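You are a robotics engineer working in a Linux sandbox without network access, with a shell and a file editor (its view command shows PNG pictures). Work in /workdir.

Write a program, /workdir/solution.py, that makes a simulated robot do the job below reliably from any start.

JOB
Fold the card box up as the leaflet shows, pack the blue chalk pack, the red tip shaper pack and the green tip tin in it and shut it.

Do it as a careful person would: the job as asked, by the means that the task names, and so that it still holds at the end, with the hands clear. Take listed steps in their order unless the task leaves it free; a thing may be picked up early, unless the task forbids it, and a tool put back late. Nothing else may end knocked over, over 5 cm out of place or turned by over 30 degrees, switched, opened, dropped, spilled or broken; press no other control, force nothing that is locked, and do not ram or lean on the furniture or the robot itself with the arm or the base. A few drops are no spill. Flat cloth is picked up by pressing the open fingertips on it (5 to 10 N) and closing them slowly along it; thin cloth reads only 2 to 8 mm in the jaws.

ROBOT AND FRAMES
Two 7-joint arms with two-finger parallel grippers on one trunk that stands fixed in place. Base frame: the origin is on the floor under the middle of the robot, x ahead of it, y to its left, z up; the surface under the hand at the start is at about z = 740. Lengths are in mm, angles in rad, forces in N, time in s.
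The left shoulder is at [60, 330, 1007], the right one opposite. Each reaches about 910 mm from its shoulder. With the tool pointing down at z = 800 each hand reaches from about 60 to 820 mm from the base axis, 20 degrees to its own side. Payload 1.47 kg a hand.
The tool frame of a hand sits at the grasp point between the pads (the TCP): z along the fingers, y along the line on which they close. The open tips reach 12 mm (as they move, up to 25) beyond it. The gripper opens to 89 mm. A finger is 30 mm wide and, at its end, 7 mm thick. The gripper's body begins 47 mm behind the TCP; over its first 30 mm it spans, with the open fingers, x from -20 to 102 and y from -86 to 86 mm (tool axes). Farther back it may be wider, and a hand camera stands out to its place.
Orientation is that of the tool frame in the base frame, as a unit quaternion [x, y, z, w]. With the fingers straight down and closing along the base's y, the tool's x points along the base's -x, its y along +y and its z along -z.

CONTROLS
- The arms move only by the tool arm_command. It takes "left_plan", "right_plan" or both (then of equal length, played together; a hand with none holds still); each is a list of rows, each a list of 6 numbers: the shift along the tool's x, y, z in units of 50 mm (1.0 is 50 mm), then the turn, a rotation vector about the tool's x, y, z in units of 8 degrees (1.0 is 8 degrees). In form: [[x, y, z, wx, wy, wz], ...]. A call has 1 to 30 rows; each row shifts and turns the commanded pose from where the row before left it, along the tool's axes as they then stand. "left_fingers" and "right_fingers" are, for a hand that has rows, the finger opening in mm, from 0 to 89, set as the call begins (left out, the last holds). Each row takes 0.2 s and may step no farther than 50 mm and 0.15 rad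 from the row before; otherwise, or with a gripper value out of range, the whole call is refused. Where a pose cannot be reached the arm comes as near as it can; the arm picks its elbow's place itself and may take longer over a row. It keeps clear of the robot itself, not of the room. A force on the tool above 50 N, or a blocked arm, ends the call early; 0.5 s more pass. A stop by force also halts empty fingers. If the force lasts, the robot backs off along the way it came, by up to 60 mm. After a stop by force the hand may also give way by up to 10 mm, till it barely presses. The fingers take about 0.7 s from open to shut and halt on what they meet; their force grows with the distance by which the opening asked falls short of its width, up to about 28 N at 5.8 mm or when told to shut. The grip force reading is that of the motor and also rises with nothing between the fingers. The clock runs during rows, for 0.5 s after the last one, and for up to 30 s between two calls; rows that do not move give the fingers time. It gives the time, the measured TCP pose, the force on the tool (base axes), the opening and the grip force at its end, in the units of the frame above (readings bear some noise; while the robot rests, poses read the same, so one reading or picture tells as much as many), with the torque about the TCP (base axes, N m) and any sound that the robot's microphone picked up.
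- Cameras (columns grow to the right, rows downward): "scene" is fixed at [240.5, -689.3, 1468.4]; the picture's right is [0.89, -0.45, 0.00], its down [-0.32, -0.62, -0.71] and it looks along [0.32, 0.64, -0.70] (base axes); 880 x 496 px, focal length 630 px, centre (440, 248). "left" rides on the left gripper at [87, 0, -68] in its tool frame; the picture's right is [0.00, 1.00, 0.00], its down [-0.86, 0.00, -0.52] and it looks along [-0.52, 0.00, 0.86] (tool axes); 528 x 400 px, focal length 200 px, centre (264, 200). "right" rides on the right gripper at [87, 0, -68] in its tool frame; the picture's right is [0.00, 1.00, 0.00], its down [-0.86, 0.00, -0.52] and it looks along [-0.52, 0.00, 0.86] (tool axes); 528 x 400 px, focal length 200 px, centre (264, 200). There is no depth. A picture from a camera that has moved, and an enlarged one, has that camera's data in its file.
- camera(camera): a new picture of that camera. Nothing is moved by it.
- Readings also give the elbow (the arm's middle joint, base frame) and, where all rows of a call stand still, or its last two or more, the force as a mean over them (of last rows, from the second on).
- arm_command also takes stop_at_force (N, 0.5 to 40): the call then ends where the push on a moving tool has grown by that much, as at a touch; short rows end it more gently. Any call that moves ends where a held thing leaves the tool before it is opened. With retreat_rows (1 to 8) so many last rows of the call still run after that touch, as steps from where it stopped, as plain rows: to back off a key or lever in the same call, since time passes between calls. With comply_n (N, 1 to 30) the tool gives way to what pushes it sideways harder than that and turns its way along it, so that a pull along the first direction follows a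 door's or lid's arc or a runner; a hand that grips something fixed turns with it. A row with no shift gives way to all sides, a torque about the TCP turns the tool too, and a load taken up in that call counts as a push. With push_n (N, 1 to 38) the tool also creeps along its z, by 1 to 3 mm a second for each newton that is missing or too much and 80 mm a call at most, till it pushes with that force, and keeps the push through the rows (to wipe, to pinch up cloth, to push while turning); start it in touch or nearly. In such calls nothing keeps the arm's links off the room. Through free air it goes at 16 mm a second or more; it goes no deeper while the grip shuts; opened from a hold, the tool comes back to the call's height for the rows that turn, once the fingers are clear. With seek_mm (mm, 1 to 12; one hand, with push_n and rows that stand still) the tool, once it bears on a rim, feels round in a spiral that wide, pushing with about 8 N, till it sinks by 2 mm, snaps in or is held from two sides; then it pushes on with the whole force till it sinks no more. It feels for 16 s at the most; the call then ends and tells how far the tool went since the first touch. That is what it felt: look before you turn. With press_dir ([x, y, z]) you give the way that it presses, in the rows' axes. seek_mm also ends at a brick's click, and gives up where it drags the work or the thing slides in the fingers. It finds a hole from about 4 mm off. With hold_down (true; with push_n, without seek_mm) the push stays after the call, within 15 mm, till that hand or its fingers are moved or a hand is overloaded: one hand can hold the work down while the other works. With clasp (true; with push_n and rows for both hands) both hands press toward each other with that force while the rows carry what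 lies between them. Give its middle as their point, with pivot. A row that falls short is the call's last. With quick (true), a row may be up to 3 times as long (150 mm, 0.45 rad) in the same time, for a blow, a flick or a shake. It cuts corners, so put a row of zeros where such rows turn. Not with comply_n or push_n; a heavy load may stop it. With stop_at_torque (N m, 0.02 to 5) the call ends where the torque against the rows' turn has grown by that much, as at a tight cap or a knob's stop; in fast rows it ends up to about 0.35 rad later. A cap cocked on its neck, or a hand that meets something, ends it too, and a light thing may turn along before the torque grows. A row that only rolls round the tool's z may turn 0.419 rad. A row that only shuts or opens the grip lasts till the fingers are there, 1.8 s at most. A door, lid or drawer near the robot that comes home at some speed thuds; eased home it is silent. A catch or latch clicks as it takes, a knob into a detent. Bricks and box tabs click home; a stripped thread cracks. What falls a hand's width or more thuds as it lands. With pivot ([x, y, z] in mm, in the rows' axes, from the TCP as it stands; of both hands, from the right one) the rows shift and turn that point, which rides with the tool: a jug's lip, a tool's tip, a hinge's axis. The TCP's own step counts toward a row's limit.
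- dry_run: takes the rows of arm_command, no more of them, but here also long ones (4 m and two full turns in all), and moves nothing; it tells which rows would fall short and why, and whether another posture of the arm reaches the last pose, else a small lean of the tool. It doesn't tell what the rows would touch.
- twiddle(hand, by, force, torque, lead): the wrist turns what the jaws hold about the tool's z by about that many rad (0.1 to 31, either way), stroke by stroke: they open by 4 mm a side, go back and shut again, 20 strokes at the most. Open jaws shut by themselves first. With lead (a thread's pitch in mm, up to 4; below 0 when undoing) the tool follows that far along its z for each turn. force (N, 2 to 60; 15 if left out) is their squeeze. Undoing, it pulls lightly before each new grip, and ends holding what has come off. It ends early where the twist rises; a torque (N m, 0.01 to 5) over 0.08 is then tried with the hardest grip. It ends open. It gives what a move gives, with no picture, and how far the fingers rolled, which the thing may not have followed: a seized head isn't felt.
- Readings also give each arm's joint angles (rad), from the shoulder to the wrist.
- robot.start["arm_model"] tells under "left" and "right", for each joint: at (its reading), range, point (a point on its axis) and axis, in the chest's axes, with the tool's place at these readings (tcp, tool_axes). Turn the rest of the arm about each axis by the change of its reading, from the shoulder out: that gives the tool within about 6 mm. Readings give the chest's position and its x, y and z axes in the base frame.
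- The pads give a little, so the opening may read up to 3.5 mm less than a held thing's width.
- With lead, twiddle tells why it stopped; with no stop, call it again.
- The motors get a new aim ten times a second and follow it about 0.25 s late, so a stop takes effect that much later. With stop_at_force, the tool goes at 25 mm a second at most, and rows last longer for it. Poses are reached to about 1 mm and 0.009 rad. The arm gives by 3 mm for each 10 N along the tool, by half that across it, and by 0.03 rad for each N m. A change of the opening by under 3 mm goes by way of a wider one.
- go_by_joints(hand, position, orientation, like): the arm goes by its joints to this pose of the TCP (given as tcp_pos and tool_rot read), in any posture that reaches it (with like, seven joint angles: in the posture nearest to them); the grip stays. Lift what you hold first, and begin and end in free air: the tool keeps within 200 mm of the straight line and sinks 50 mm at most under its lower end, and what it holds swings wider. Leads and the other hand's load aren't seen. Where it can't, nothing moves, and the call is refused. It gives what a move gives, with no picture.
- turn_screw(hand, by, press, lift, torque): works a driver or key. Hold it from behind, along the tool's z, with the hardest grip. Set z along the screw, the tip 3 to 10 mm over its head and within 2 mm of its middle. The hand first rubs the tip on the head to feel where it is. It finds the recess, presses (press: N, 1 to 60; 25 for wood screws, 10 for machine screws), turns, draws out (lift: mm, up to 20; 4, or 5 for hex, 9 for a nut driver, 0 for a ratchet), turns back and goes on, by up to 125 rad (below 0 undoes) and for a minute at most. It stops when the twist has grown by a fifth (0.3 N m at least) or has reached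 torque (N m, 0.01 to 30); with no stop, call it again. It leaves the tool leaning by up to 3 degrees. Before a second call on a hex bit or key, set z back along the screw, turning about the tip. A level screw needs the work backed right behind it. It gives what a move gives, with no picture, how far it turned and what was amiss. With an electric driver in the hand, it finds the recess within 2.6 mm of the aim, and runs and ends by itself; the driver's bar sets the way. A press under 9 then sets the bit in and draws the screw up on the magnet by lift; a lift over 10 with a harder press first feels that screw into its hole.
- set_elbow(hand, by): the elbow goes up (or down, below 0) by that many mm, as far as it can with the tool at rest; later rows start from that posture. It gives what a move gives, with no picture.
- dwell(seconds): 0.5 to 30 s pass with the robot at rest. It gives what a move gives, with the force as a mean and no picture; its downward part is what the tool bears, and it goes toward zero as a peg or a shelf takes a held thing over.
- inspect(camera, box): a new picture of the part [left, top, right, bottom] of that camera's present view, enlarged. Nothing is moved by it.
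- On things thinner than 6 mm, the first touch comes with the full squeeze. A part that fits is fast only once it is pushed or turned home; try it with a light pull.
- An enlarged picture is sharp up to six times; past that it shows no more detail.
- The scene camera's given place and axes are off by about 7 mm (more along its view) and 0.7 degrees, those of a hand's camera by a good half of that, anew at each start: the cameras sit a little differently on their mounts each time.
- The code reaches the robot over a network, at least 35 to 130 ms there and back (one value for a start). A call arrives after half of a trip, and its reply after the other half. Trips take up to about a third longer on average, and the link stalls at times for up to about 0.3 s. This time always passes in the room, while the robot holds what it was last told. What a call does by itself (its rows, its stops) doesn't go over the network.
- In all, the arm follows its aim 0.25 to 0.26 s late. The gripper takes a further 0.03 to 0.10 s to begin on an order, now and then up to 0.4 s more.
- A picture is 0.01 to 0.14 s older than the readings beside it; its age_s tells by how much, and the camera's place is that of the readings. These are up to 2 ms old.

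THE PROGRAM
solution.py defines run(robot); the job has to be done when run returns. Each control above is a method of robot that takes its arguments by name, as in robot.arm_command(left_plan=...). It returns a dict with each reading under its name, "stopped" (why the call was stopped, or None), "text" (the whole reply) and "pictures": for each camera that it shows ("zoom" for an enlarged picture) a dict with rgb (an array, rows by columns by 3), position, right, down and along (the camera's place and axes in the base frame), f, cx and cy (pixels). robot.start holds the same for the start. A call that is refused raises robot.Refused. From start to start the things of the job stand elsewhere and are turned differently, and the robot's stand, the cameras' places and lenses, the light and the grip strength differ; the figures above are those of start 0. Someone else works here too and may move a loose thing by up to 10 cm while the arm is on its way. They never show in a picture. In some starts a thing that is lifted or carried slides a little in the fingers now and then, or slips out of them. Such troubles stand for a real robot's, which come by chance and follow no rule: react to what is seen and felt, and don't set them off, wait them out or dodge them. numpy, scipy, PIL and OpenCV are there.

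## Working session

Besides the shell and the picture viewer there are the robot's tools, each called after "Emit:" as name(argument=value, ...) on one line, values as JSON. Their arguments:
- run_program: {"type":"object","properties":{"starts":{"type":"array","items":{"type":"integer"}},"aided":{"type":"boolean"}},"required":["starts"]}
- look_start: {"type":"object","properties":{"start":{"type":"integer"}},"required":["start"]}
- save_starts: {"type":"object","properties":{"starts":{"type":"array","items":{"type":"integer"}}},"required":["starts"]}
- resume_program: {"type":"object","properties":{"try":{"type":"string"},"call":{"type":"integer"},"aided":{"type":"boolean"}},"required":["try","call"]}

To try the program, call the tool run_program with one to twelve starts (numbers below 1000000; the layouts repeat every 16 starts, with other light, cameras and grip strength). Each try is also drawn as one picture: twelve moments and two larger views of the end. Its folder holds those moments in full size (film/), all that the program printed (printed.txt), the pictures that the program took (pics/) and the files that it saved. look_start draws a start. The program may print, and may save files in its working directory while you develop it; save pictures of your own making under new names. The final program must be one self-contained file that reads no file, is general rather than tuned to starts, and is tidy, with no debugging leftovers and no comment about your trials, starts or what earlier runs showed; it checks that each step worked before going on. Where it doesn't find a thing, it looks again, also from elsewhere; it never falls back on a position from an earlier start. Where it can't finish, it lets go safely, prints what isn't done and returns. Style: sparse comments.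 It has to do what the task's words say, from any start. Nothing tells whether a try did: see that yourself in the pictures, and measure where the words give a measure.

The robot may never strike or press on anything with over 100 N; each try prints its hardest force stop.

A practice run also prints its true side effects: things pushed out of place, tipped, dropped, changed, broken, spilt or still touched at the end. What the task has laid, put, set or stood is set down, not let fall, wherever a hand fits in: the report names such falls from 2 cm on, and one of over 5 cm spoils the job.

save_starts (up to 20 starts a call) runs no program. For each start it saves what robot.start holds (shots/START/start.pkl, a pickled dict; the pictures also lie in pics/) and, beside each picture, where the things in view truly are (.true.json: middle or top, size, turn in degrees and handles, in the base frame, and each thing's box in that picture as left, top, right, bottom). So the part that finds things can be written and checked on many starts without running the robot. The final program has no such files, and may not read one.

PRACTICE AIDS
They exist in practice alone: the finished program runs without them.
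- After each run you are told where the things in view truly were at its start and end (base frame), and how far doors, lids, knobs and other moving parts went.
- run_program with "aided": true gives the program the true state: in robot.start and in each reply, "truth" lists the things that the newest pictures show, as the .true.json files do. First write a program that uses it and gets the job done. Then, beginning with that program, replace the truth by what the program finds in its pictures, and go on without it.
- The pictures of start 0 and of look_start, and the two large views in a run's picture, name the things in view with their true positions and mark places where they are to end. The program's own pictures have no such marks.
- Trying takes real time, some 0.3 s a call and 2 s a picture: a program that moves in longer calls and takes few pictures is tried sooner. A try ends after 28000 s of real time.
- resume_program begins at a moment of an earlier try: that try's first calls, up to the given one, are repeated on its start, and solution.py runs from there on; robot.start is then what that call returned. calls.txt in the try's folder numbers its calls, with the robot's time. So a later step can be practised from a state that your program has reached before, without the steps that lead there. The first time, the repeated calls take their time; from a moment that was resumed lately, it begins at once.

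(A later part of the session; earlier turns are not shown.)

View /workdir/runs/041_start0/film.png

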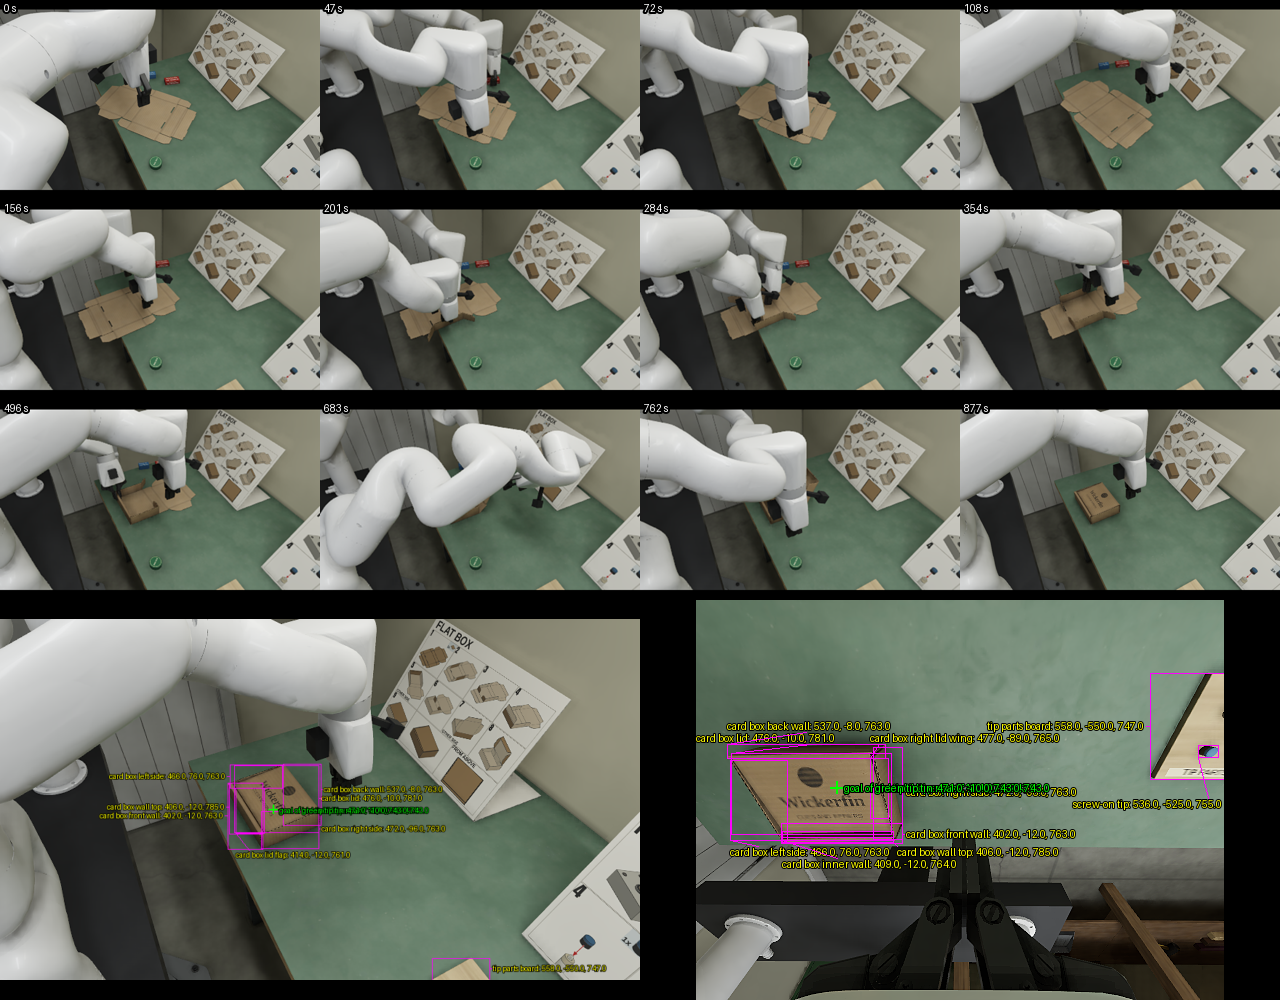

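```bash
cd /workdir; ls; wc -l src/*.py
```

```text
build.py
dev
pics
runs
shots
solution.py
src
start0
view
  206 src/a_arms.py
  365 src/b_sight.py
  128 src/c_room.py
  169 src/d_things.py
  228 src/e_folds.py
  191 src/f_job.py
 1287 total
```

```bash
cd /workdir; cat src/a_arms.py src/e_folds.py
```

```text
"""Fold the card box as its leaflet shows, pack the three things and shut the lid.

Places are (u, v, z) in mm: u to the right, v ahead, z above the table. Folding moves are written in the
box's own frame: its origin under the middle of the base, v toward the lid. Angles are in degrees.
"""
import re

import cv2
import numpy as np
from scipy.optimize import least_squares
from scipy.spatial.transform import Rotation as Rot

RIGHT, LEFT = 1, -1
HAND = {RIGHT: "right", LEFT: "left"}
U, V, Z = np.eye(3)
TO_BASE = Rot.from_euler("z", -90, degrees=True)
TABLE_TOP = np.array([0.0, 0.0, 740.0])
EASY_JOINTS = [0.3, 0.0, 0.0, 2.25, 0.0, 0.92, 0.3]
ARM_REACH, WRIST = 700, 267


class Failed(Exception):
    """A step could not be done."""


def vec(*values):
    return np.array(values, float)


def sin(deg):
    return np.sin(np.radians(deg))


def cos(deg):
    return np.cos(np.radians(deg))


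def wrap(deg, period=360):
    return (deg + period / 2) % period - period / 2


def turn(axis, deg):
    return Rot.from_rotvec(np.radians(deg) * np.asarray(axis, float))


def tool(camera, lean=None, deg=0):
    """Fingers down with the camera on the given side, then the wrist leaned over toward `lean`."""
    rot = Rot.from_matrix(np.stack([camera, np.cross(-Z, camera), -Z], 1))
    if lean is None:
        return rot
    axis = np.cross(Z, lean)
    return turn(axis / np.linalg.norm(axis), deg) * rot


def tip(opening=0):
    """The middle between the fingertips, in tool axes."""
    return vec(0, 0, np.sqrt(55 ** 2 - (opening / 2 - 9) ** 2) - 30.04)


def pad(rot, side, opening):
    """The end of the pad of the finger that is on the given side."""
    return tip(opening) + V * np.sign(rot.apply(V) @ side) * opening / 2


def at(place, rot, point=None):
    """The tool pose that puts a point of the tool (the shut tips if none is given) at a place."""
    return np.asarray(place, float) - rot.apply(tip() if point is None else point), rot


class Frame:
    def __init__(self, origin=(0, 0, 0), rot=Rot.identity()):
        self.origin, self.rot = np.asarray(origin, float), rot

    @classmethod
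    def flat(cls, state):
        return cls((state["u"], state["v"], 0), turn(Z, state["yaw"]))

    def out(self, pose):
        return self.origin + self.rot.apply(pose[0]), self.rot * pose[1]

    def into(self, pose):
        return self.rot.inv().apply(pose[0] - self.origin), self.rot.inv() * pose[1]


BASE = Frame(TABLE_TOP, TO_BASE)


class Arms:
    """Moves the hands along ways that are given in the present frame."""

    def __init__(self, robot):
        self.robot = robot
        self.reading = robot.start
        self.frame = Frame()
        self.aim = {h: self.measured(h) for h in HAND}
        self.clicks = 0

    def read(self, h, name):
        return self.reading[f"{HAND[h]}_{name}"]

    def measured(self, h):
        return BASE.into((np.array(self.read(h, "tcp_pos")), Rot.from_quat(self.read(h, "tool_rot"))))

    def pose(self, h):
        return self.frame.into(self.measured(h))

    def force(self, h):
        return (TO_BASE * self.frame.rot).inv().apply(self.read(h, "ft_force"))

    def opening(self, h):
        return self.read(h, "grip_width")

    def wait(self, seconds):
        self.reading = self.robot.dwell(seconds=seconds)

    def rows(self, start, poses):
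        rows = []
        for pose in poses:
            shift, rot = Frame(*start).into(pose)
            rows.append([float(x) for x in (*shift / 50, *rot.as_rotvec(degrees=True) / 8)])
            start = pose
        return rows

    def track(self, ways, starts, step, swivel):
        """Cut the ways into rows that the hands play together."""
        legs = max(map(len, ways.values()))
        ways = {h: [starts[h]] + way + way[-1:] * (legs - len(way)) for h, way in ways.items()}
        track = {h: way[:1] for h, way in ways.items()}
        for leg in range(legs):
            moves = {h: Frame(*way[leg]).into(way[leg + 1]) for h, way in ways.items()}
            n = int(max(max(np.linalg.norm(p) / step, r.magnitude() / swivel) for p, r in moves.values()) + 0.999) or 1
            for h, (shift, rot) in moves.items():
                start, roll = Frame(*ways[h][leg]), rot.as_rotvec()
                track[h] += [start.out((shift * k / n, Rot.from_rotvec(roll * k / n))) for k in range(1, n + 1)]
        return track

    def go(self, ways, fingers=None, step=40, swivel=0.13, loaded=False, carrying=False, **options):
        """Play one way per hand and return why it stopped, if it did.

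        A loaded move goes on from the commanded pose, so that the arm's give doesn't pile up as force.
        """
        ways = {h: [self.frame.out(p) for p in (way if isinstance(way, list) else [way])] for h, way in ways.items()}
        track = self.track(ways, {h: self.aim[h] if loaded else self.measured(h) for h in ways}, step, swivel)
        grips = {f"{HAND[h]}_fingers": float(w) for h, w in (fingers or {}).items()}
        while len(next(iter(track.values()))) > 1:
            plans = {f"{HAND[h]}_plan": self.rows(poses[0], poses[1:31]) for h, poses in track.items()}
            self.reading = self.robot.arm_command(**plans, **grips, **options)
            self.clicks += "".join(re.findall(r"heard: .*", self.reading["text"])).count("click")
            stopped = self.reading["stopped"]
            if not stopped:
                track = {h: poses[min(30, len(poses) - 1):] for h, poses in track.items()}
                continue
            self.aim = {h: self.measured(h) for h in HAND}
            if carrying or "held thing left" not in stopped:
                return stopped
            row = max(int(re.search(r"row (\d+)", stopped).group(1)), 1)
            track = self.track({h: poses[row:] or poses[-1:] for h, poses in track.items()}, self.aim, step, swivel)
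        for h in ways:
            self.aim[h] = self.measured(h) if "push_n" in options else track[h][-1]
        return None

    def reach(self, ways, fingers=None, **options):
        """A move through free air, which has to arrive."""
        goals = {h: way[-1] if isinstance(way, list) else way for h, way in ways.items()}
        for _ in range(3):
            if self.go(ways, fingers, **options):
                break
            if all(np.linalg.norm(self.pose(h)[0] - goal[0]) < 2.5 for h, goal in goals.items()):
                return
            ways = goals
        if any(np.linalg.norm(self.pose(h)[0] - goal[0]) > 8 for h, goal in goals.items()):
            raise Failed("a hand could not get to its place")

    def grip(self, h, opening):
        self.go({h: [self.frame.into(self.aim[h])] * 4}, {h: opening}, loaded=True)

    def push(self, ways, newtons, along=-Z, **options):
        h = next(iter(ways))
        direction = [float(x) for x in self.pose(h)[1].inv().apply(along)]
        return self.go(ways, push_n=newtons, press_dir=direction, **options)

    def swing(self, h, pose, legs=8):
        """A way to a pose on which the wrist rolls within its range."""
        def heading(rot):
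            x = (self.frame.rot * rot).apply(U)
            return ((np.degrees(np.arctan2(-x[0], x[1])) * h + 140) % 360 - 140) * h

        (p0, r0), (p1, r1) = self.pose(h), pose
        roll = heading(r1) - heading(r0)
        rest = ((turn(Z, roll) * r0).inv() * r1).as_rotvec()
        return [(p0 + (p1 - p0) * k, turn(Z, roll * k) * r0 * Rot.from_rotvec(rest * k))
                for k in np.linspace(0, 1, legs + 1)[1:]]

    def ease(self, h):
        """Unwind the arm's joints without moving the hand."""
        if np.abs(np.subtract(self.read(h, "joint angles"), EASY_JOINTS))[[0, 2, 4]].max() > 0.6:
            try:
                self.reading = self.robot.go_by_joints(hand=HAND[h], position=self.read(h, "tcp_pos"),
                                                       orientation=self.read(h, "tool_rot"), like=EASY_JOINTS)
            except self.robot.Refused:
                return
            self.aim[h] = self.measured(h)

    def reaches(self, h, pose):
        place, rot = self.frame.out(pose)
        return np.linalg.norm(place - rot.apply(Z) * WRIST - vec(330 * h, 60, 267)) < ARM_REACH


def ray(out, deg):
    """The direction of a panel that lay toward `out` and has risen by an angle."""
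    return out * cos(deg) + Z * sin(deg)


class Folder(Packer):
    """The moves that hold the box and bend its creases."""

    def hold(self, h, newtons=32):
        """Press the base onto the table."""
        rot, spot = tool(V, vec(0.5 * h, 0.85, 0), 24), vec(20 * h, 38, 9)
        self.reach({h: self.swing(h, at(spot + Z * 70, rot))}, {h: 0})
        self.reach({h: at(spot + Z * 6, rot)})
        self.go({h: at(spot - Z * 6, rot)}, step=3, stop_at_force=3)
        self.push({h: [self.pose(h)] * 8}, newtons, hold_down=True)

    def unhold(self, h):
        place, rot = self.pose(h)
        self.go({h: (place + Z * 30, rot)}, step=8)
        self.rise(h, height=100)

    def slide(self, h, shift):
        """Slide the box over the table by its base."""
        self.hold(h, 16)
        place, rot = self.pose(h)
        shift = self.frame.rot.inv().apply(shift) * (1 + 7 / np.linalg.norm(shift))
        self.push({h: (place + shift, rot)}, 16, step=12)
        self.go({h: (self.pose(h)[0] + Z * 16 - 6 * shift / np.linalg.norm(shift), rot)}, step=8)
        self.rise(h, height=100)

    def scoop(self, h, hinge, out, length, camera, top, pause=0):
        """Get a pad under a panel that overhangs the table and swing the panel up."""
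        rot = tool(camera, out, 30)

        def on(deg, radius, offset=0):
            return at(hinge + ray(out, deg) * radius + offset, rot, pad(rot, out, 80))

        self.reach({h: self.swing(h, on(0, length + 10, Z * 65))}, {h: 80})
        self.reach({h: [on(0, length + 10, Z * -2), on(0, length + 1, Z * -16)]}, step=15)
        self.go({h: [on(a, length - 4, 1.5 * ray(out, a - 90) - 14 * ray(out, 60)) for a in range(-3, 61, 6)]
                 + [on(a, length - 14, 1.5 * ray(out, a - 90)) for a in np.linspace(68, top, 5)]}, step=8)
        if pause:
            self.wait(pause)
        self.go({h: [on(top * 0.75, length - 8), on(top / 2, length - 3), on(top / 2 - 10, length + 8),
                     on(top / 2, length + 40)]}, step=12)

    def crease(self, h):
        """Lay a raised side over onto the base and press it there, so that it stays upright."""
        out = U * h
        hinge, rot = vec(86.5 * h, -15, 1.5), tool(V, out, 15)

        def on(deg, radius=30):
            return at(hinge + ray(out, deg) * radius + ray(out, deg - 90) * 7, rot)

        self.go({h: [at(hinge + out * 45 + Z * 65, rot)] * 2}, {h: 0})
        self.go({h: [on(40, 42), on(65), on(90), on(105), on(120), on(135, 28), on(145, 27)]}, step=8)
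        for _ in range(2):
            self.push({h: [self.pose(h)] * 30}, 22, ray(out, 250))
        self.go({h: (self.pose(h)[0] + ray(out, 60) * 22, self.pose(h)[1])}, step=6)
        self.go({h: [on(120), on(105), on(90), on(70), at(hinge + out * 22 + Z * 65, rot)]}, step=8)

    def sweep(self, h, end):
        """Bend an ear in, far past square; `end` is -1 at the front and 1 at the back."""
        def on(deg, z=9):
            normal = vec(h * cos(deg), end * sin(deg), 0)
            gap = 1.5 + max(np.abs(normal) @ (6.5, 15, 0), np.abs(normal) @ (12.5, 10, 0))
            return at(vec(86.5 * h, 63.3 * end, z) + 32 * vec(-h * sin(deg), end * cos(deg), 0) + gap * normal, tool(V))

        self.reach({h: self.swing(h, on(-70, 65))}, {h: 0})
        self.reach({h: on(-70)})
        self.go({h: [on(a) for a in np.linspace(-55, 152, 15)]}, step=8)
        self.wait(6)
        self.go({h: [on(a) for a in np.linspace(137, 65, 6)] + [on(65, 65)]}, step=12)

    def nudge(self, h):
        """Push a side square, so that its folded ear comes to stand on the base."""
        def on(u, z):
            return at(vec((u + 12.5) * h, -15, z), tool(V))

        self.go({h: [on(108, 65), on(108, 25)]})
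        self.go({h: [on(86, 25)] * 2}, step=8)
        self.go({h: [on(105, 25), on(105, 70)]}, step=20)

    def roll(self, h):
        """Stand the front wall up, roll its end over the ears and squeeze it in."""
        def lean(deg):
            return tool(U * h, -V, deg)

        rot, foot, top = lean(35), vec(0, -66.5, 1.5), vec(0, -66.5, 44.7)
        far, near = pad(rot, V, 45), pad(rot, -V, 45)
        self.reach({h: self.swing(h, at((0, -150, 90), rot, far))}, {h: 45})
        self.go({h: [at((0, -148, 50), rot, far)]
                 + [at(foot + 79 * ray(-V, a) - 9 * V, rot, far) for a in (45, 60, 75, 90)]}, step=8)
        self.go({h: [at(top + 36 * ray(-V, a) + 7 * ray(-V, a - 90), rot, far) for a in (105, 120, 135)]
                 + [at((0, -68, 31), rot, near)]}, step=5, loaded=True)
        for deg, z in ((33, 26), (28, 19), (18, 14), (8, 12)):
            self.go({h: at((0, -67.5, z), lean(deg), pad(rot, -V, 36))}, {h: 36}, step=4, loaded=True)
        self.go({h: [at((0, -58, 12), lean(4), tip(36)), at((0, -60, 10), lean(0), tip(10))]}, {h: 18}, step=4, loaded=True)
        self.grip(h, 0)
        for lift in range(3, 16, 3):
            self.go({h: at((0, -60, 10 + lift), lean(0), tip(10))}, loaded=True)
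        self.go({h: at((0, -62, 16), lean(0), tip(10))}, step=3, loaded=True)
        self.grip(h, 24)
        place = self.pose(h)[0]
        self.go({h: [(place + vec(0, -2, 20), lean(8)), (place + vec(0, -15, 55), lean(20))]}, step=15)

    def snap(self, h):
        """Press the rolled wall down till its tabs click into the base; tells how many clicks were heard."""
        rot, heard = tool(U * h, -V, 15), self.clicks
        self.go({h: [at((0, -66, 70), rot)] * 3}, {h: 0})
        self.go({h: at((0, -62, 53), rot)})
        for z in range(46, 33, -3):
            self.go({h: at((0, -62, z), rot)}, loaded=True)
            if self.force(h)[2] > 22:
                break
        self.go({h: at((0, -66, 80), rot)}, loaded=True)
        return self.clicks - heard

    def pinch_front(self, h):
        """Hold the box by its front wall."""
        rot, spot = tool(U * h, U * h, 25), vec(55 * h, -63.2, 24)
        self.reach({h: self.swing(h, at(spot - rot.apply(Z) * 70, rot))}, {h: 36})
        self.reach({h: at(spot, rot)})
        self.grip(h, 0)
        if not 6 < self.opening(h) < 14:
            raise Failed("the front wall is not between the fingers")
        self.go({h: at(spot - Z * 3, rot)}, loaded=True)
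        return at(spot, rot)

    def unpinch_front(self, h):
        self.aim[h] = self.measured(h)
        self.grip(h, 30)
        place, rot = self.pose(h)
        self.go({h: (place - rot.apply(Z) * 60, rot)})

    def lift_lid(self, h):
        """Tip the box with the other hand, reach under the lid and swing it up with the back wall."""
        held, rot, edge = self.pinch_front(-h), tool(-U * h, U * h, 55), vec(0, -68, 0)

        def tipped(*angles):
            return [Frame(edge, turn(U, a)).out((held[0] - edge, held[1])) for a in angles]

        def on(u, v, z):
            return at((u * h, v, z), rot)

        self.reach({h: self.swing(h, on(150, 175, 90))}, {h: 0})
        self.go({-h: tipped(5, 10, 15)}, step=5, loaded=True)
        self.go({h: [on(150, 175, 22), on(88, 175, 22)]}, step=20)
        self.go({h: [on(88, 175, 32), on(85, 170, 45), on(80, 163, 58)], -h: tipped(10, 5, 0)}, step=6, loaded=True)
        for way in (((150, 75), (130, 92)), ((105, 104), (80, 110)), ((58, 111), (36, 106))):
            self.go({h: [on(72, v, z) for v, z in way]}, step=8)
        self.wait(6)
        self.go({h: [on(72, v, z) for v, z in ((60, 112), (90, 112), (130, 108), (170, 98))]}, step=15)
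        self.go({h: on(160, 170, 130)})
        self.unpinch_front(-h)

    def lid_frame(self):
        """At the lid's hinge, with z along the lid."""
        back = self.box["back"]
        return Frame(vec(0, 66.5, 1.5) + 43.2 * ray(V, back), turn(U, back + self.box["lid"] - 88))

    def pinch_lid(self, h):
        """Hold the raised lid by its upper corner."""
        def on(u, z):
            return self.lid_frame().out(at((u * h, 0, z), tool(U * h, U * h, 35)))

        self.reach({h: self.swing(h, on(150, 150))}, {h: 80})
        self.reach({h: [on(80, 146), on(46, 100)]})
        self.grip(h, 0)
        if not 1.5 < self.opening(h) < 12:
            raise Failed("the lid is not between the fingers")

    def leave_lid(self, h, opening, *shifts):
        place, rot = self.pose(h)
        way = [(place + self.lid_frame().rot.apply((u * h, v, z)), rot) for u, v, z in shifts]
        self.go({h: way[:1] * 4}, {h: opening})
        self.go({h: way[1:]})

    def curl(self, h):
        """Bend a wing right over onto the lid and squeeze its crease."""
        def on(u, depth, opening=0):
            return self.lid_frame().out(at(((82 + u) * h, -depth, 84), tool(U * h, U * h, 50), tip(opening) - U * 15))

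        self.reach({h: self.swing(h, on(90, -25))}, {h: 0})
        self.reach({h: on(20, -25)})
        self.go({h: [on(20, 20), on(16, 27)]}, step=7)
        self.go({h: [on(0, 28), on(-20, 26), on(-24, 15)]}, step=6, loaded=True)
        self.wait(2)
        self.go({h: [on(-20, 26), on(0, 28), on(42, 28)]}, step=15, loaded=True)
        self.go({h: [on(42, 0, 44)] * 2}, {h: 44})
        self.go({h: on(0, 0, 44)}, step=6)
        self.go({h: on(-30, 0, 44)}, step=6, loaded=True)
        self.go({h: [on(-30, 1.5, 6)] * 5}, {h: 0}, loaded=True)
        self.wait(7)

    def bend_flap(self, h):
        """Bend the flap only just past square: its spring is what keeps the lid shut."""
        def on(u, up, depth):
            return self.lid_frame().out(at((u * h, -depth, 123 + up), tool(U * h, U * h, 40), tip() + U * 15))

        self.reach({h: self.swing(h, on(100, 20, -25))}, {h: 0})
        self.reach({h: on(30, 20, -25)})
        self.go({h: [on(30, 20, 20), on(30, 16, 27), on(30, -11, 28)]}, step=7)
        self.wait(5)
        self.go({h: [on(30, 0, 30), on(30, 30, 28), on(140, 40, 28)]})

    def tuck(self, h):
        """Swing the lid down with one hand, while the other holds the box back and steers the flap in."""
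        def front(v, z, lean, opening, u=44):
            return at((u * h, v, z), tool(-V, -V, lean), tip(opening) - U * 14)

        def back(v, z, roll=36, u=56):
            return at((u * h, v, z), turn(U, -roll) * tool(-U * h, U * h, 55), tip(72) + vec(-13, 36 * h, 0))

        self.reach({-h: self.swing(-h, front(-85, 90, 25, 60)), h: self.swing(h, back(205, 55, u=150))}, {-h: 60, h: 72})
        self.go({-h: [front(-85, 38, 25, 60), front(-69, 38, 25, 60)], h: [back(205, 50, u=150), back(205, 50)]}, step=20)
        self.go({h: back(133, 56)}, step=8)
        self.go({h: back(95, 55)}, step=8)
        self.go({h: [back(78, 47), back(69, 33)]}, step=5, loaded=True)
        self.go({-h: [front(-95, 42, 25, 30), front(-100, 66, 0, 30), front(-86, 66, -12, 30)]}, {-h: 30})
        self.go({-h: [front(-72, 62, -12, 30), front(-62, 56, -6, 30), front(-49, 52, 5, 30)]}, step=4, loaded=True)
        self.go({h: [back(68.5, 33, 26), back(68.5, 33, 15)]}, swivel=0.04, loaded=True)
        self.go({-h: front(-85, 56, 5, 30)})
        self.go({h: back(68.5, 33, 7)}, swivel=0.04, loaded=True)
        place, rot = self.pose(h)
        self.go({h: [(place + vec(0, 5, 25), rot), (place + vec(100 * h, 0, 60), rot)], -h: front(-85, 110, 5, 30)})
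```

```bash
cd /workdir; cat src/f_job.py src/d_things.py
```

```text
DRAG_SPOTS = [vec(u * h, v, 3) for u, v in ((108, -88), (108, 86), (99, 184)) for h in HAND]


class Job(Folder):
    """The steps of the leaflet, each checked in pictures and tried again if need be."""

    def until(self, done, work, tries=3, **expected):
        expected = {name.replace("_", " "): angle for name, angle in expected.items()}
        trouble = "it did not stay as it should"
        for _ in range(tries):
            if done():
                return
            try:
                work()
            except Failed as error:
                trouble = error
                self.withdraw()
            self.look(expected)
        if not done():
            raise Failed(trouble)

    def withdraw(self):
        """Let go of whatever the hands have and take them up."""
        for h in sorted(HAND, key=lambda h: -self.pose(h)[0][2]):
            self.aim[h] = self.measured(h)
            if self.opening(h) > 1.5:
                self.grip(h, min(self.opening(h) + 25, 88))
            place, rot = self.pose(h)
            self.go({h: (place - rot.apply(Z) * 50, rot)}, step=15)
            self.rise(h, height=200)

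    def course(self, middle):
        """The blank's states on its way to the table's edge, where its front overhangs."""
        start, roll = Frame.flat(self.box).out((MIDDLE, tool(V)))[0], -wrap(self.box["yaw"])
        shift = vec(middle, self.edge + 45, 0) + MIDDLE - start
        states = []
        for k in np.linspace(0, 1, int(np.linalg.norm(shift) / 12 + abs(roll) / 5) + 2):
            u, v, _ = start + shift * k - turn(Z, roll * (k - 1)).apply(MIDDLE)
            states.append(dict(self.box, u=u, v=v, yaw=roll * (k - 1)))
        return states

    def workspace(self, middle):
        """The part of the table that the blank and the hands will pass over."""
        strip = prism(mirrored([(170, 0), (170, 420)]), 0, 0) + vec(middle, self.edge, 0)
        return self.covered([strip] + [solid for state in self.course(middle) for solid in box_solids(state)], 14)

    def drag(self, middle):
        """Pull the blank along its course, as far as two fingertips on it can go."""
        def ways(spots):
            way = {RIGHT: [], LEFT: []}
            for state in self.course(middle):
                poses = [at(Frame.flat(state).out((spot, tool(V)))[0], tool(V)) for spot in spots]
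                if poses[0][0][0] - poses[1][0][0] < 150 or not all(
                        self.table[self.cell(pose[0])] > 16 and self.reaches(h, pose) for h, pose in zip(HAND, poses)):
                    break
                for h, pose in zip(HAND, poses):
                    way[h].append(pose)
            return way

        self.frame = Frame()
        way = max((ways((a, b)) for a in DRAG_SPOTS for b in DRAG_SPOTS),
                  key=lambda way: len(way[LEFT]) - sum(np.linalg.norm(way[h][0][0] - (120 * h, 470, 0))
                                                       for h in HAND if way[h]) / 1000)
        if len(way[LEFT]) < 2:
            raise Failed("the blank is out of reach")
        self.reach({h: self.swing(h, (way[h][0][0] + Z * 110, tool(V))) for h in HAND}, {RIGHT: 0, LEFT: 0})
        self.reach({h: (way[h][0][0] + Z * 4, tool(V)) for h in HAND})
        self.push({h: [self.pose(h)] * 10 for h in HAND}, 14)
        for h in HAND:
            places = [vec(*place[:2], self.pose(h)[0][2]) for place, _ in way[h]]
            last = places[-1] - places[-2]
            way[h] = [(place, tool(V)) for place in places[1:] + [places[-1] + 6 * last / np.linalg.norm(last)]]
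        self.push(way, 14, step=15)
        self.rise(RIGHT, LEFT, height=110)

    def lay_out(self):
        def trouble(middle):
            zone = self.workspace(middle)
            return (sum((self.footprint(name) & zone).any() for name in THINGS) + abs(middle) / 100
                    + (zone & (self.room < 4) & ~np.any([self.footprint(name, 30) for name in THINGS], 0)).sum() / 50)

        def work():
            if not self.clear(self.workspace(middle)):
                self.drag(middle)

        middle = min(range(-40, 41, 20), key=trouble)
        self.until(lambda: abs(self.box["u"] - middle) < 15 and abs(self.box["v"] - self.edge - 46) < 7
                   and abs(wrap(self.box["yaw"])) < 3.5, work, 12)

    def place(self, v, tolerance):
        """Slide the box to a distance from the robot."""
        self.until(lambda: abs(self.box["v"] - v) < tolerance, lambda: self.slide(LEFT, V * (v - self.box["v"])), 4)

    def raise_sides(self):
        def work():
            self.hold(-h)
            if self.box[side] < 40:
                rim = self.frame.into((vec(self.box["u"] + 130 * h, self.edge, 0), tool(V)))[0][1]
                self.scoop(h, vec(86.5 * h, rim - 22, 1.5), U * h, 43.2, V, 120)
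            self.crease(h)
            self.home(h)
            self.unhold(-h)

        for h, name in HAND.items():
            side = name + " side"
            self.until(lambda: self.box[side] > 72, work, **{side: 83, name + " front ear": -45, name + " back ear": -45})

    def fold_front_ears(self):
        def work():
            self.hold(-h)
            self.sweep(h, -1)
            self.nudge(h)
            self.home(h)
            self.unhold(-h)

        for h, name in HAND.items():
            ear = name + " front ear"
            self.until(lambda: self.box[ear] > 65, work, **{ear: 86, name + " side": 92})

    def raise_front(self):
        def work():
            self.hold(LEFT)
            self.scoop(RIGHT, vec(0, -66.5, 1.5), -V, 89.5, U, 88, 3)
            self.home(RIGHT)
            self.unhold(LEFT)

        self.place(self.edge + 122, 9)
        self.until(lambda: self.box["front"] > 28, work, front=43)

    def lock_front(self):
        def work():
            self.hold(LEFT)
            self.roll(RIGHT)
            self.snap(RIGHT)
            self.home(RIGHT)
            self.unhold(LEFT)

        self.place(max(self.edge + 88, 460), 12)
        self.until(lambda: self.box["front"] > 80, work, front=89, top=84, inner=95)

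    def fold_back_ears(self):
        def work():
            self.pinch_front(-h)
            self.sweep(h, 1)
            self.home(h)
            self.unpinch_front(-h)

        for h, name in HAND.items():
            ear = name + " back ear"
            self.until(lambda: self.box[ear] > 65, work, **{ear: 88})

    def raise_back(self):
        self.until(lambda: self.box["back"] + self.box["lid"] > 50, lambda: self.lift_lid(LEFT), back=46, lid=19)

    def fold_lid_edges(self):
        def work():
            self.pinch_lid(-h)
            self.curl(h)
            self.leave_lid(-h, 70, (0, 0, 0), (34, 0, 46), (110, 0, 50))
            if h == LEFT and self.box["flap"] < 45:
                self.bend_flap(-h)
            self.leave_lid(h, 85, (0, -6, 0), (90, -6, 30))

        h = RIGHT
        self.until(lambda: self.box["right wing"] > 88, work, right_wing=102)
        h = LEFT
        self.until(lambda: self.box["left wing"] > 88 and self.box["flap"] > 45, work, left_wing=102, flap=59)

    def shut(self):
        self.until(lambda: self.box["back"] + self.box["lid"] > 173, lambda: self.tuck(LEFT), 4, back=88, lid=92, flap=86)


STEPS = [("find the blank and the things", Job.survey), ("lay the blank out", Job.lay_out),
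         ("raise the sides", Job.raise_sides), ("fold the front ears in", Job.fold_front_ears),
         ("raise the front wall", Job.raise_front), ("lock the front wall", Job.lock_front),
         ("fold the back ears in", Job.fold_back_ears), ("raise the back wall", Job.raise_back),
         ("fold the lid's wings and flap", Job.fold_lid_edges), ("pack the things", Job.pack), ("shut the lid", Job.shut)]


def run(robot):
    job = Job(robot)
    for k, (what, step) in enumerate(STEPS):
        try:
            step(job)
        except (Failed, robot.Refused) as error:
            job.withdraw()
            print(f"Could not {what}: {error}. Not done: {'; '.join(what for what, _ in STEPS[k:])}.")
            return
    print("The box is folded, packed and shut.")


SLOTS = {RED: (-24, 26), BLUE: (-30, -24), TIN: (42, 2)}


class Packer(Room):
    """Picks the three things up and sets them down."""

    def footprint(self, name, margin=0):
        return self.covered(thing_solids(self.things[name]), margin)

    def grasp(self, name):
        """The best way to take a thing, as (hand, pose, opening, width, upright)."""
        thing = self.things[name]
        place = self.where(name)
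        others = [s for other in self.things if other != name for s in thing_solids(self.things[other])]
        walls = [s for s in box_solids(self.box) if s[:, 2].max() > 12]
        taken = self.covered(others + walls)
        yaws = range(0, 360, 30) if thing["round"] else thing["yaw"] + np.arange(0, 360, 90)
        found = []
        for yaw in yaws:
            camera = turn(Z, yaw).apply(U)
            width = thing["size"][1 if abs(wrap(yaw - thing["yaw"], 180)) < 45 else 0]
            for spare in (30, 20, 12):
                opening = min(width + spare, 88)
                fingers = [prism([(x, y * s) for x in (-17, 17) for y in (opening / 2, opening / 2 + 11)], 0, 0)
                           @ spin(Z, yaw).T + place for s in (1, -1)]
                clash = (self.covered(fingers) & taken).sum()
                for h in HAND:
                    home = vec(330 * h, 60, 0) - place
                    facing = camera @ home / np.linalg.norm(home)
                    for lean in (0, 12, 24):
                        rot = tool(camera, camera * np.sign(facing or 1), lean)
                        pose = at(place + Z * (4 + 14 * sin(lean)), rot, tip(width))
                        hand = prism([(x, y) for x in (-45, 110) for y in (-40, 40)], 0, 0) @ spin(Z, yaw).T + place
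                        if facing < 0.8 and all(self.reaches(h, (pose[0] + Z * up, rot)) for up in (0, 70)):
                            tall = self.covered([s for s in walls if s[:, 2].max() > 70]) & self.covered([hand])
                            cost = (10 * clash + tall.sum() + width - spare / 4 + 5 * lean + 8 * facing
                                    - 0.2 * h * place[0] + 6 * abs(camera[1]) * thing["round"])
                            found.append((cost, (h, pose, opening, width, lean == 0)))
                            break
        if not found:
            raise Failed(f"the {name} is out of reach")
        return min(found, key=lambda grasp: grasp[0])[1]

    def pick(self, name):
        """Take a thing; returns the hand and the hand's pose in the thing's frame, or None."""
        self.frame = Frame()
        for _ in range(4):
            h, (place, rot), opening, width, _ = self.grasp(name)
            self.rise(RIGHT, LEFT, height=200)
            self.reach({h: self.swing(h, (vec(*place[:2], 200), rot)),
                        -h: self.swing(-h, (vec(-320 * h, 400, 220), tool(V)))}, {h: opening})
            self.reach({h: (place + Z * 70, rot)})
            if not self.spot(name, [self.view(HAND[h])], self.where(name)):
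                self.rise(h, height=200)
                self.search(name)
                continue
            hand, pose, opening, width, _ = self.grasp(name)
            if hand == h and np.linalg.norm(pose[0] - place) < 15 and (pose[1] * rot.inv()).magnitude() < 0.6:
                break
        else:
            return None
        self.reach({h: (pose[0] + Z * 45, pose[1])}, {h: opening})
        if self.go({h: pose}, step=6, stop_at_force=4):
            self.go({h: (self.pose(h)[0] + Z * 4, pose[1])})
        self.grip(h, 0)
        if abs(self.opening(h) + 1 - width) < 5:
            return h, Frame(self.where(name), turn(Z, self.things[name]["yaw"])).into(pose)
        self.release(h, opening)
        return None

    def release(self, h, opening):
        self.aim[h] = self.measured(h)
        self.grip(h, min(opening, 88))
        self.rise(h, height=90)

    def carry(self, name, h, grasp, corners, yaw):
        """Take the held thing by some corners, turning it at the first, and set it down under the last."""
        def holding(place, yaw):
            return Frame(place, turn(Z, yaw)).out(grasp)

        def lower(place, yaw):
            goal = vec(*place[:2], self.floor(*place[:2]))
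            self.go({h: holding(goal - Z * 8, yaw)}, step=4, stop_at_force=3, carrying=True)
            self.things[name] = dict(thing, u=goal[0], v=goal[1], z=goal[2], yaw=yaw)
            return self.pose(h)[0][2] < holding(goal, yaw)[0][2] + 13

        thing, width = self.things[name], self.opening(h)
        start = vec(thing["u"], thing["v"], corners[0][2])
        way = [holding(start, thing["yaw"]), holding(corners[0], thing["yaw"])]
        if not self.go({h: way}, step=25, carrying=True):
            rest = self.swing(h, holding(corners[0], yaw)) + [holding(corner, yaw) for corner in corners[1:]]
            if not self.go({h: rest}, step=25, carrying=True) and not self.go({h: rest[-1]}, carrying=True):
                if not lower(corners[-1], yaw) and self.opening(h) > width - 4:
                    self.go({h: (way + rest)[::-1]}, step=25, carrying=True)
                    lower(start, thing["yaw"])
                self.release(h, width + 9)
                return
        if self.opening(h) > width - 4:
            lower(self.pose(h)[0], thing["yaw"])
        self.release(h, width + 9)

    def park(self, name, zone):
        """Move a thing to the nearest free place outside a zone."""
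        picked = self.pick(name)
        if picked is None:
            return
        h, grasp = picked
        thing = self.things[name]
        others = [s for other in self.things if other != name for s in thing_solids(self.things[other])]
        gap = cv2.distanceTransform(np.uint8(~zone), cv2.DIST_L2, 5) * 4
        stretch = np.linalg.norm(self.grid - (330 * h, 60), axis=-1)
        cost = (np.linalg.norm(self.grid - (thing["u"], thing["v"]), axis=-1) + 1000 * self.covered(others, 62)
                + 30 * (np.maximum(50 - gap, 0) + np.maximum(48 - self.table, 0) + np.maximum(stretch - 660, 0)
                        + np.maximum(290 - stretch, 0)) + 8 * np.maximum(85 - self.room, 0))
        walls = self.covered([s for s in box_solids(self.box) if s[:, 2].max() > 12], 60)
        goal = vec(*self.grid[np.unravel_index(np.argmin(cost), cost.shape)], 52 if walls[self.cell(self.where(name))] else 31)
        self.carry(name, h, grasp, [goal], thing["yaw"])
        self.rise(h, height=110)
        if not self.spot(name, [self.view(HAND[h])], self.where(name)):
            self.rise(h, height=200)
            self.search(name)
        self.rise(h, height=200)

    def clear(self, zone):
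        """Move whichever of the things lie in a zone out of it; tells whether any was moved."""
        for moves in range(8):
            inside = [name for name in THINGS if (self.footprint(name) & zone).any()]
            if not inside:
                return moves > 0
            self.park(inside[moves % len(inside)], zone)
        raise Failed("the table could not be cleared for folding")

    def packed(self, name):
        """Whether a thing lies at its place in the box, clear of where the lid's wings and flap come down."""
        box = Frame.flat(self.box)
        corners = box.rot.inv().apply(thing_solids(self.things[name])[0] - box.origin)
        return (np.linalg.norm(corners.mean(0)[:2] - SLOTS[name]) < 12
                and np.abs(corners[:, 0]).max() < 72 and corners[:, 1].min() > -48)

    def stow(self, name):
        """Put a thing in at its place; it comes in over a side wall, ahead of the lid's wings."""
        self.frame, box = Frame(), Frame.flat(self.box)
        if not self.grasp(name)[4]:
            return self.park(name, self.covered(box_solids(self.box), 70))
        picked = self.pick(name)
        if picked:
            h, grasp = picked
            camera = grasp[1].apply(U)
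            yaws = vec(0, 180) - np.degrees(np.arctan2(camera[1], camera[0])) * (name == TIN)
            yaw = max(yaws, key=lambda a: turn(Z, a).apply(camera) @ vec(h, -2, 0))
            u = box.rot.inv().apply(self.where(name) - box.origin)[0]
            corners = [(190 * np.sign(u), -15, 31), (140 * np.sign(u), -15, 52)] if abs(u) > 120 else [(0, -15, 52)]
            corners += [(SLOTS[name][0], -15, 52), (*SLOTS[name], 52)]
            self.carry(name, h, grasp, box.origin + box.rot.apply(corners), self.box["yaw"] + yaw)
        self.rise(RIGHT, LEFT, height=200)

    def pack(self):
        for _ in range(12):
            left = [name for name in THINGS if not self.packed(name)]
            if not left:
                return
            self.stow(left[0])
            views = self.look()
            for name in filter(self.packed, THINGS):
                if not self.spot(name, views, self.where(name)):
                    self.search(name)
        raise Failed("not all three things are in the box")
```

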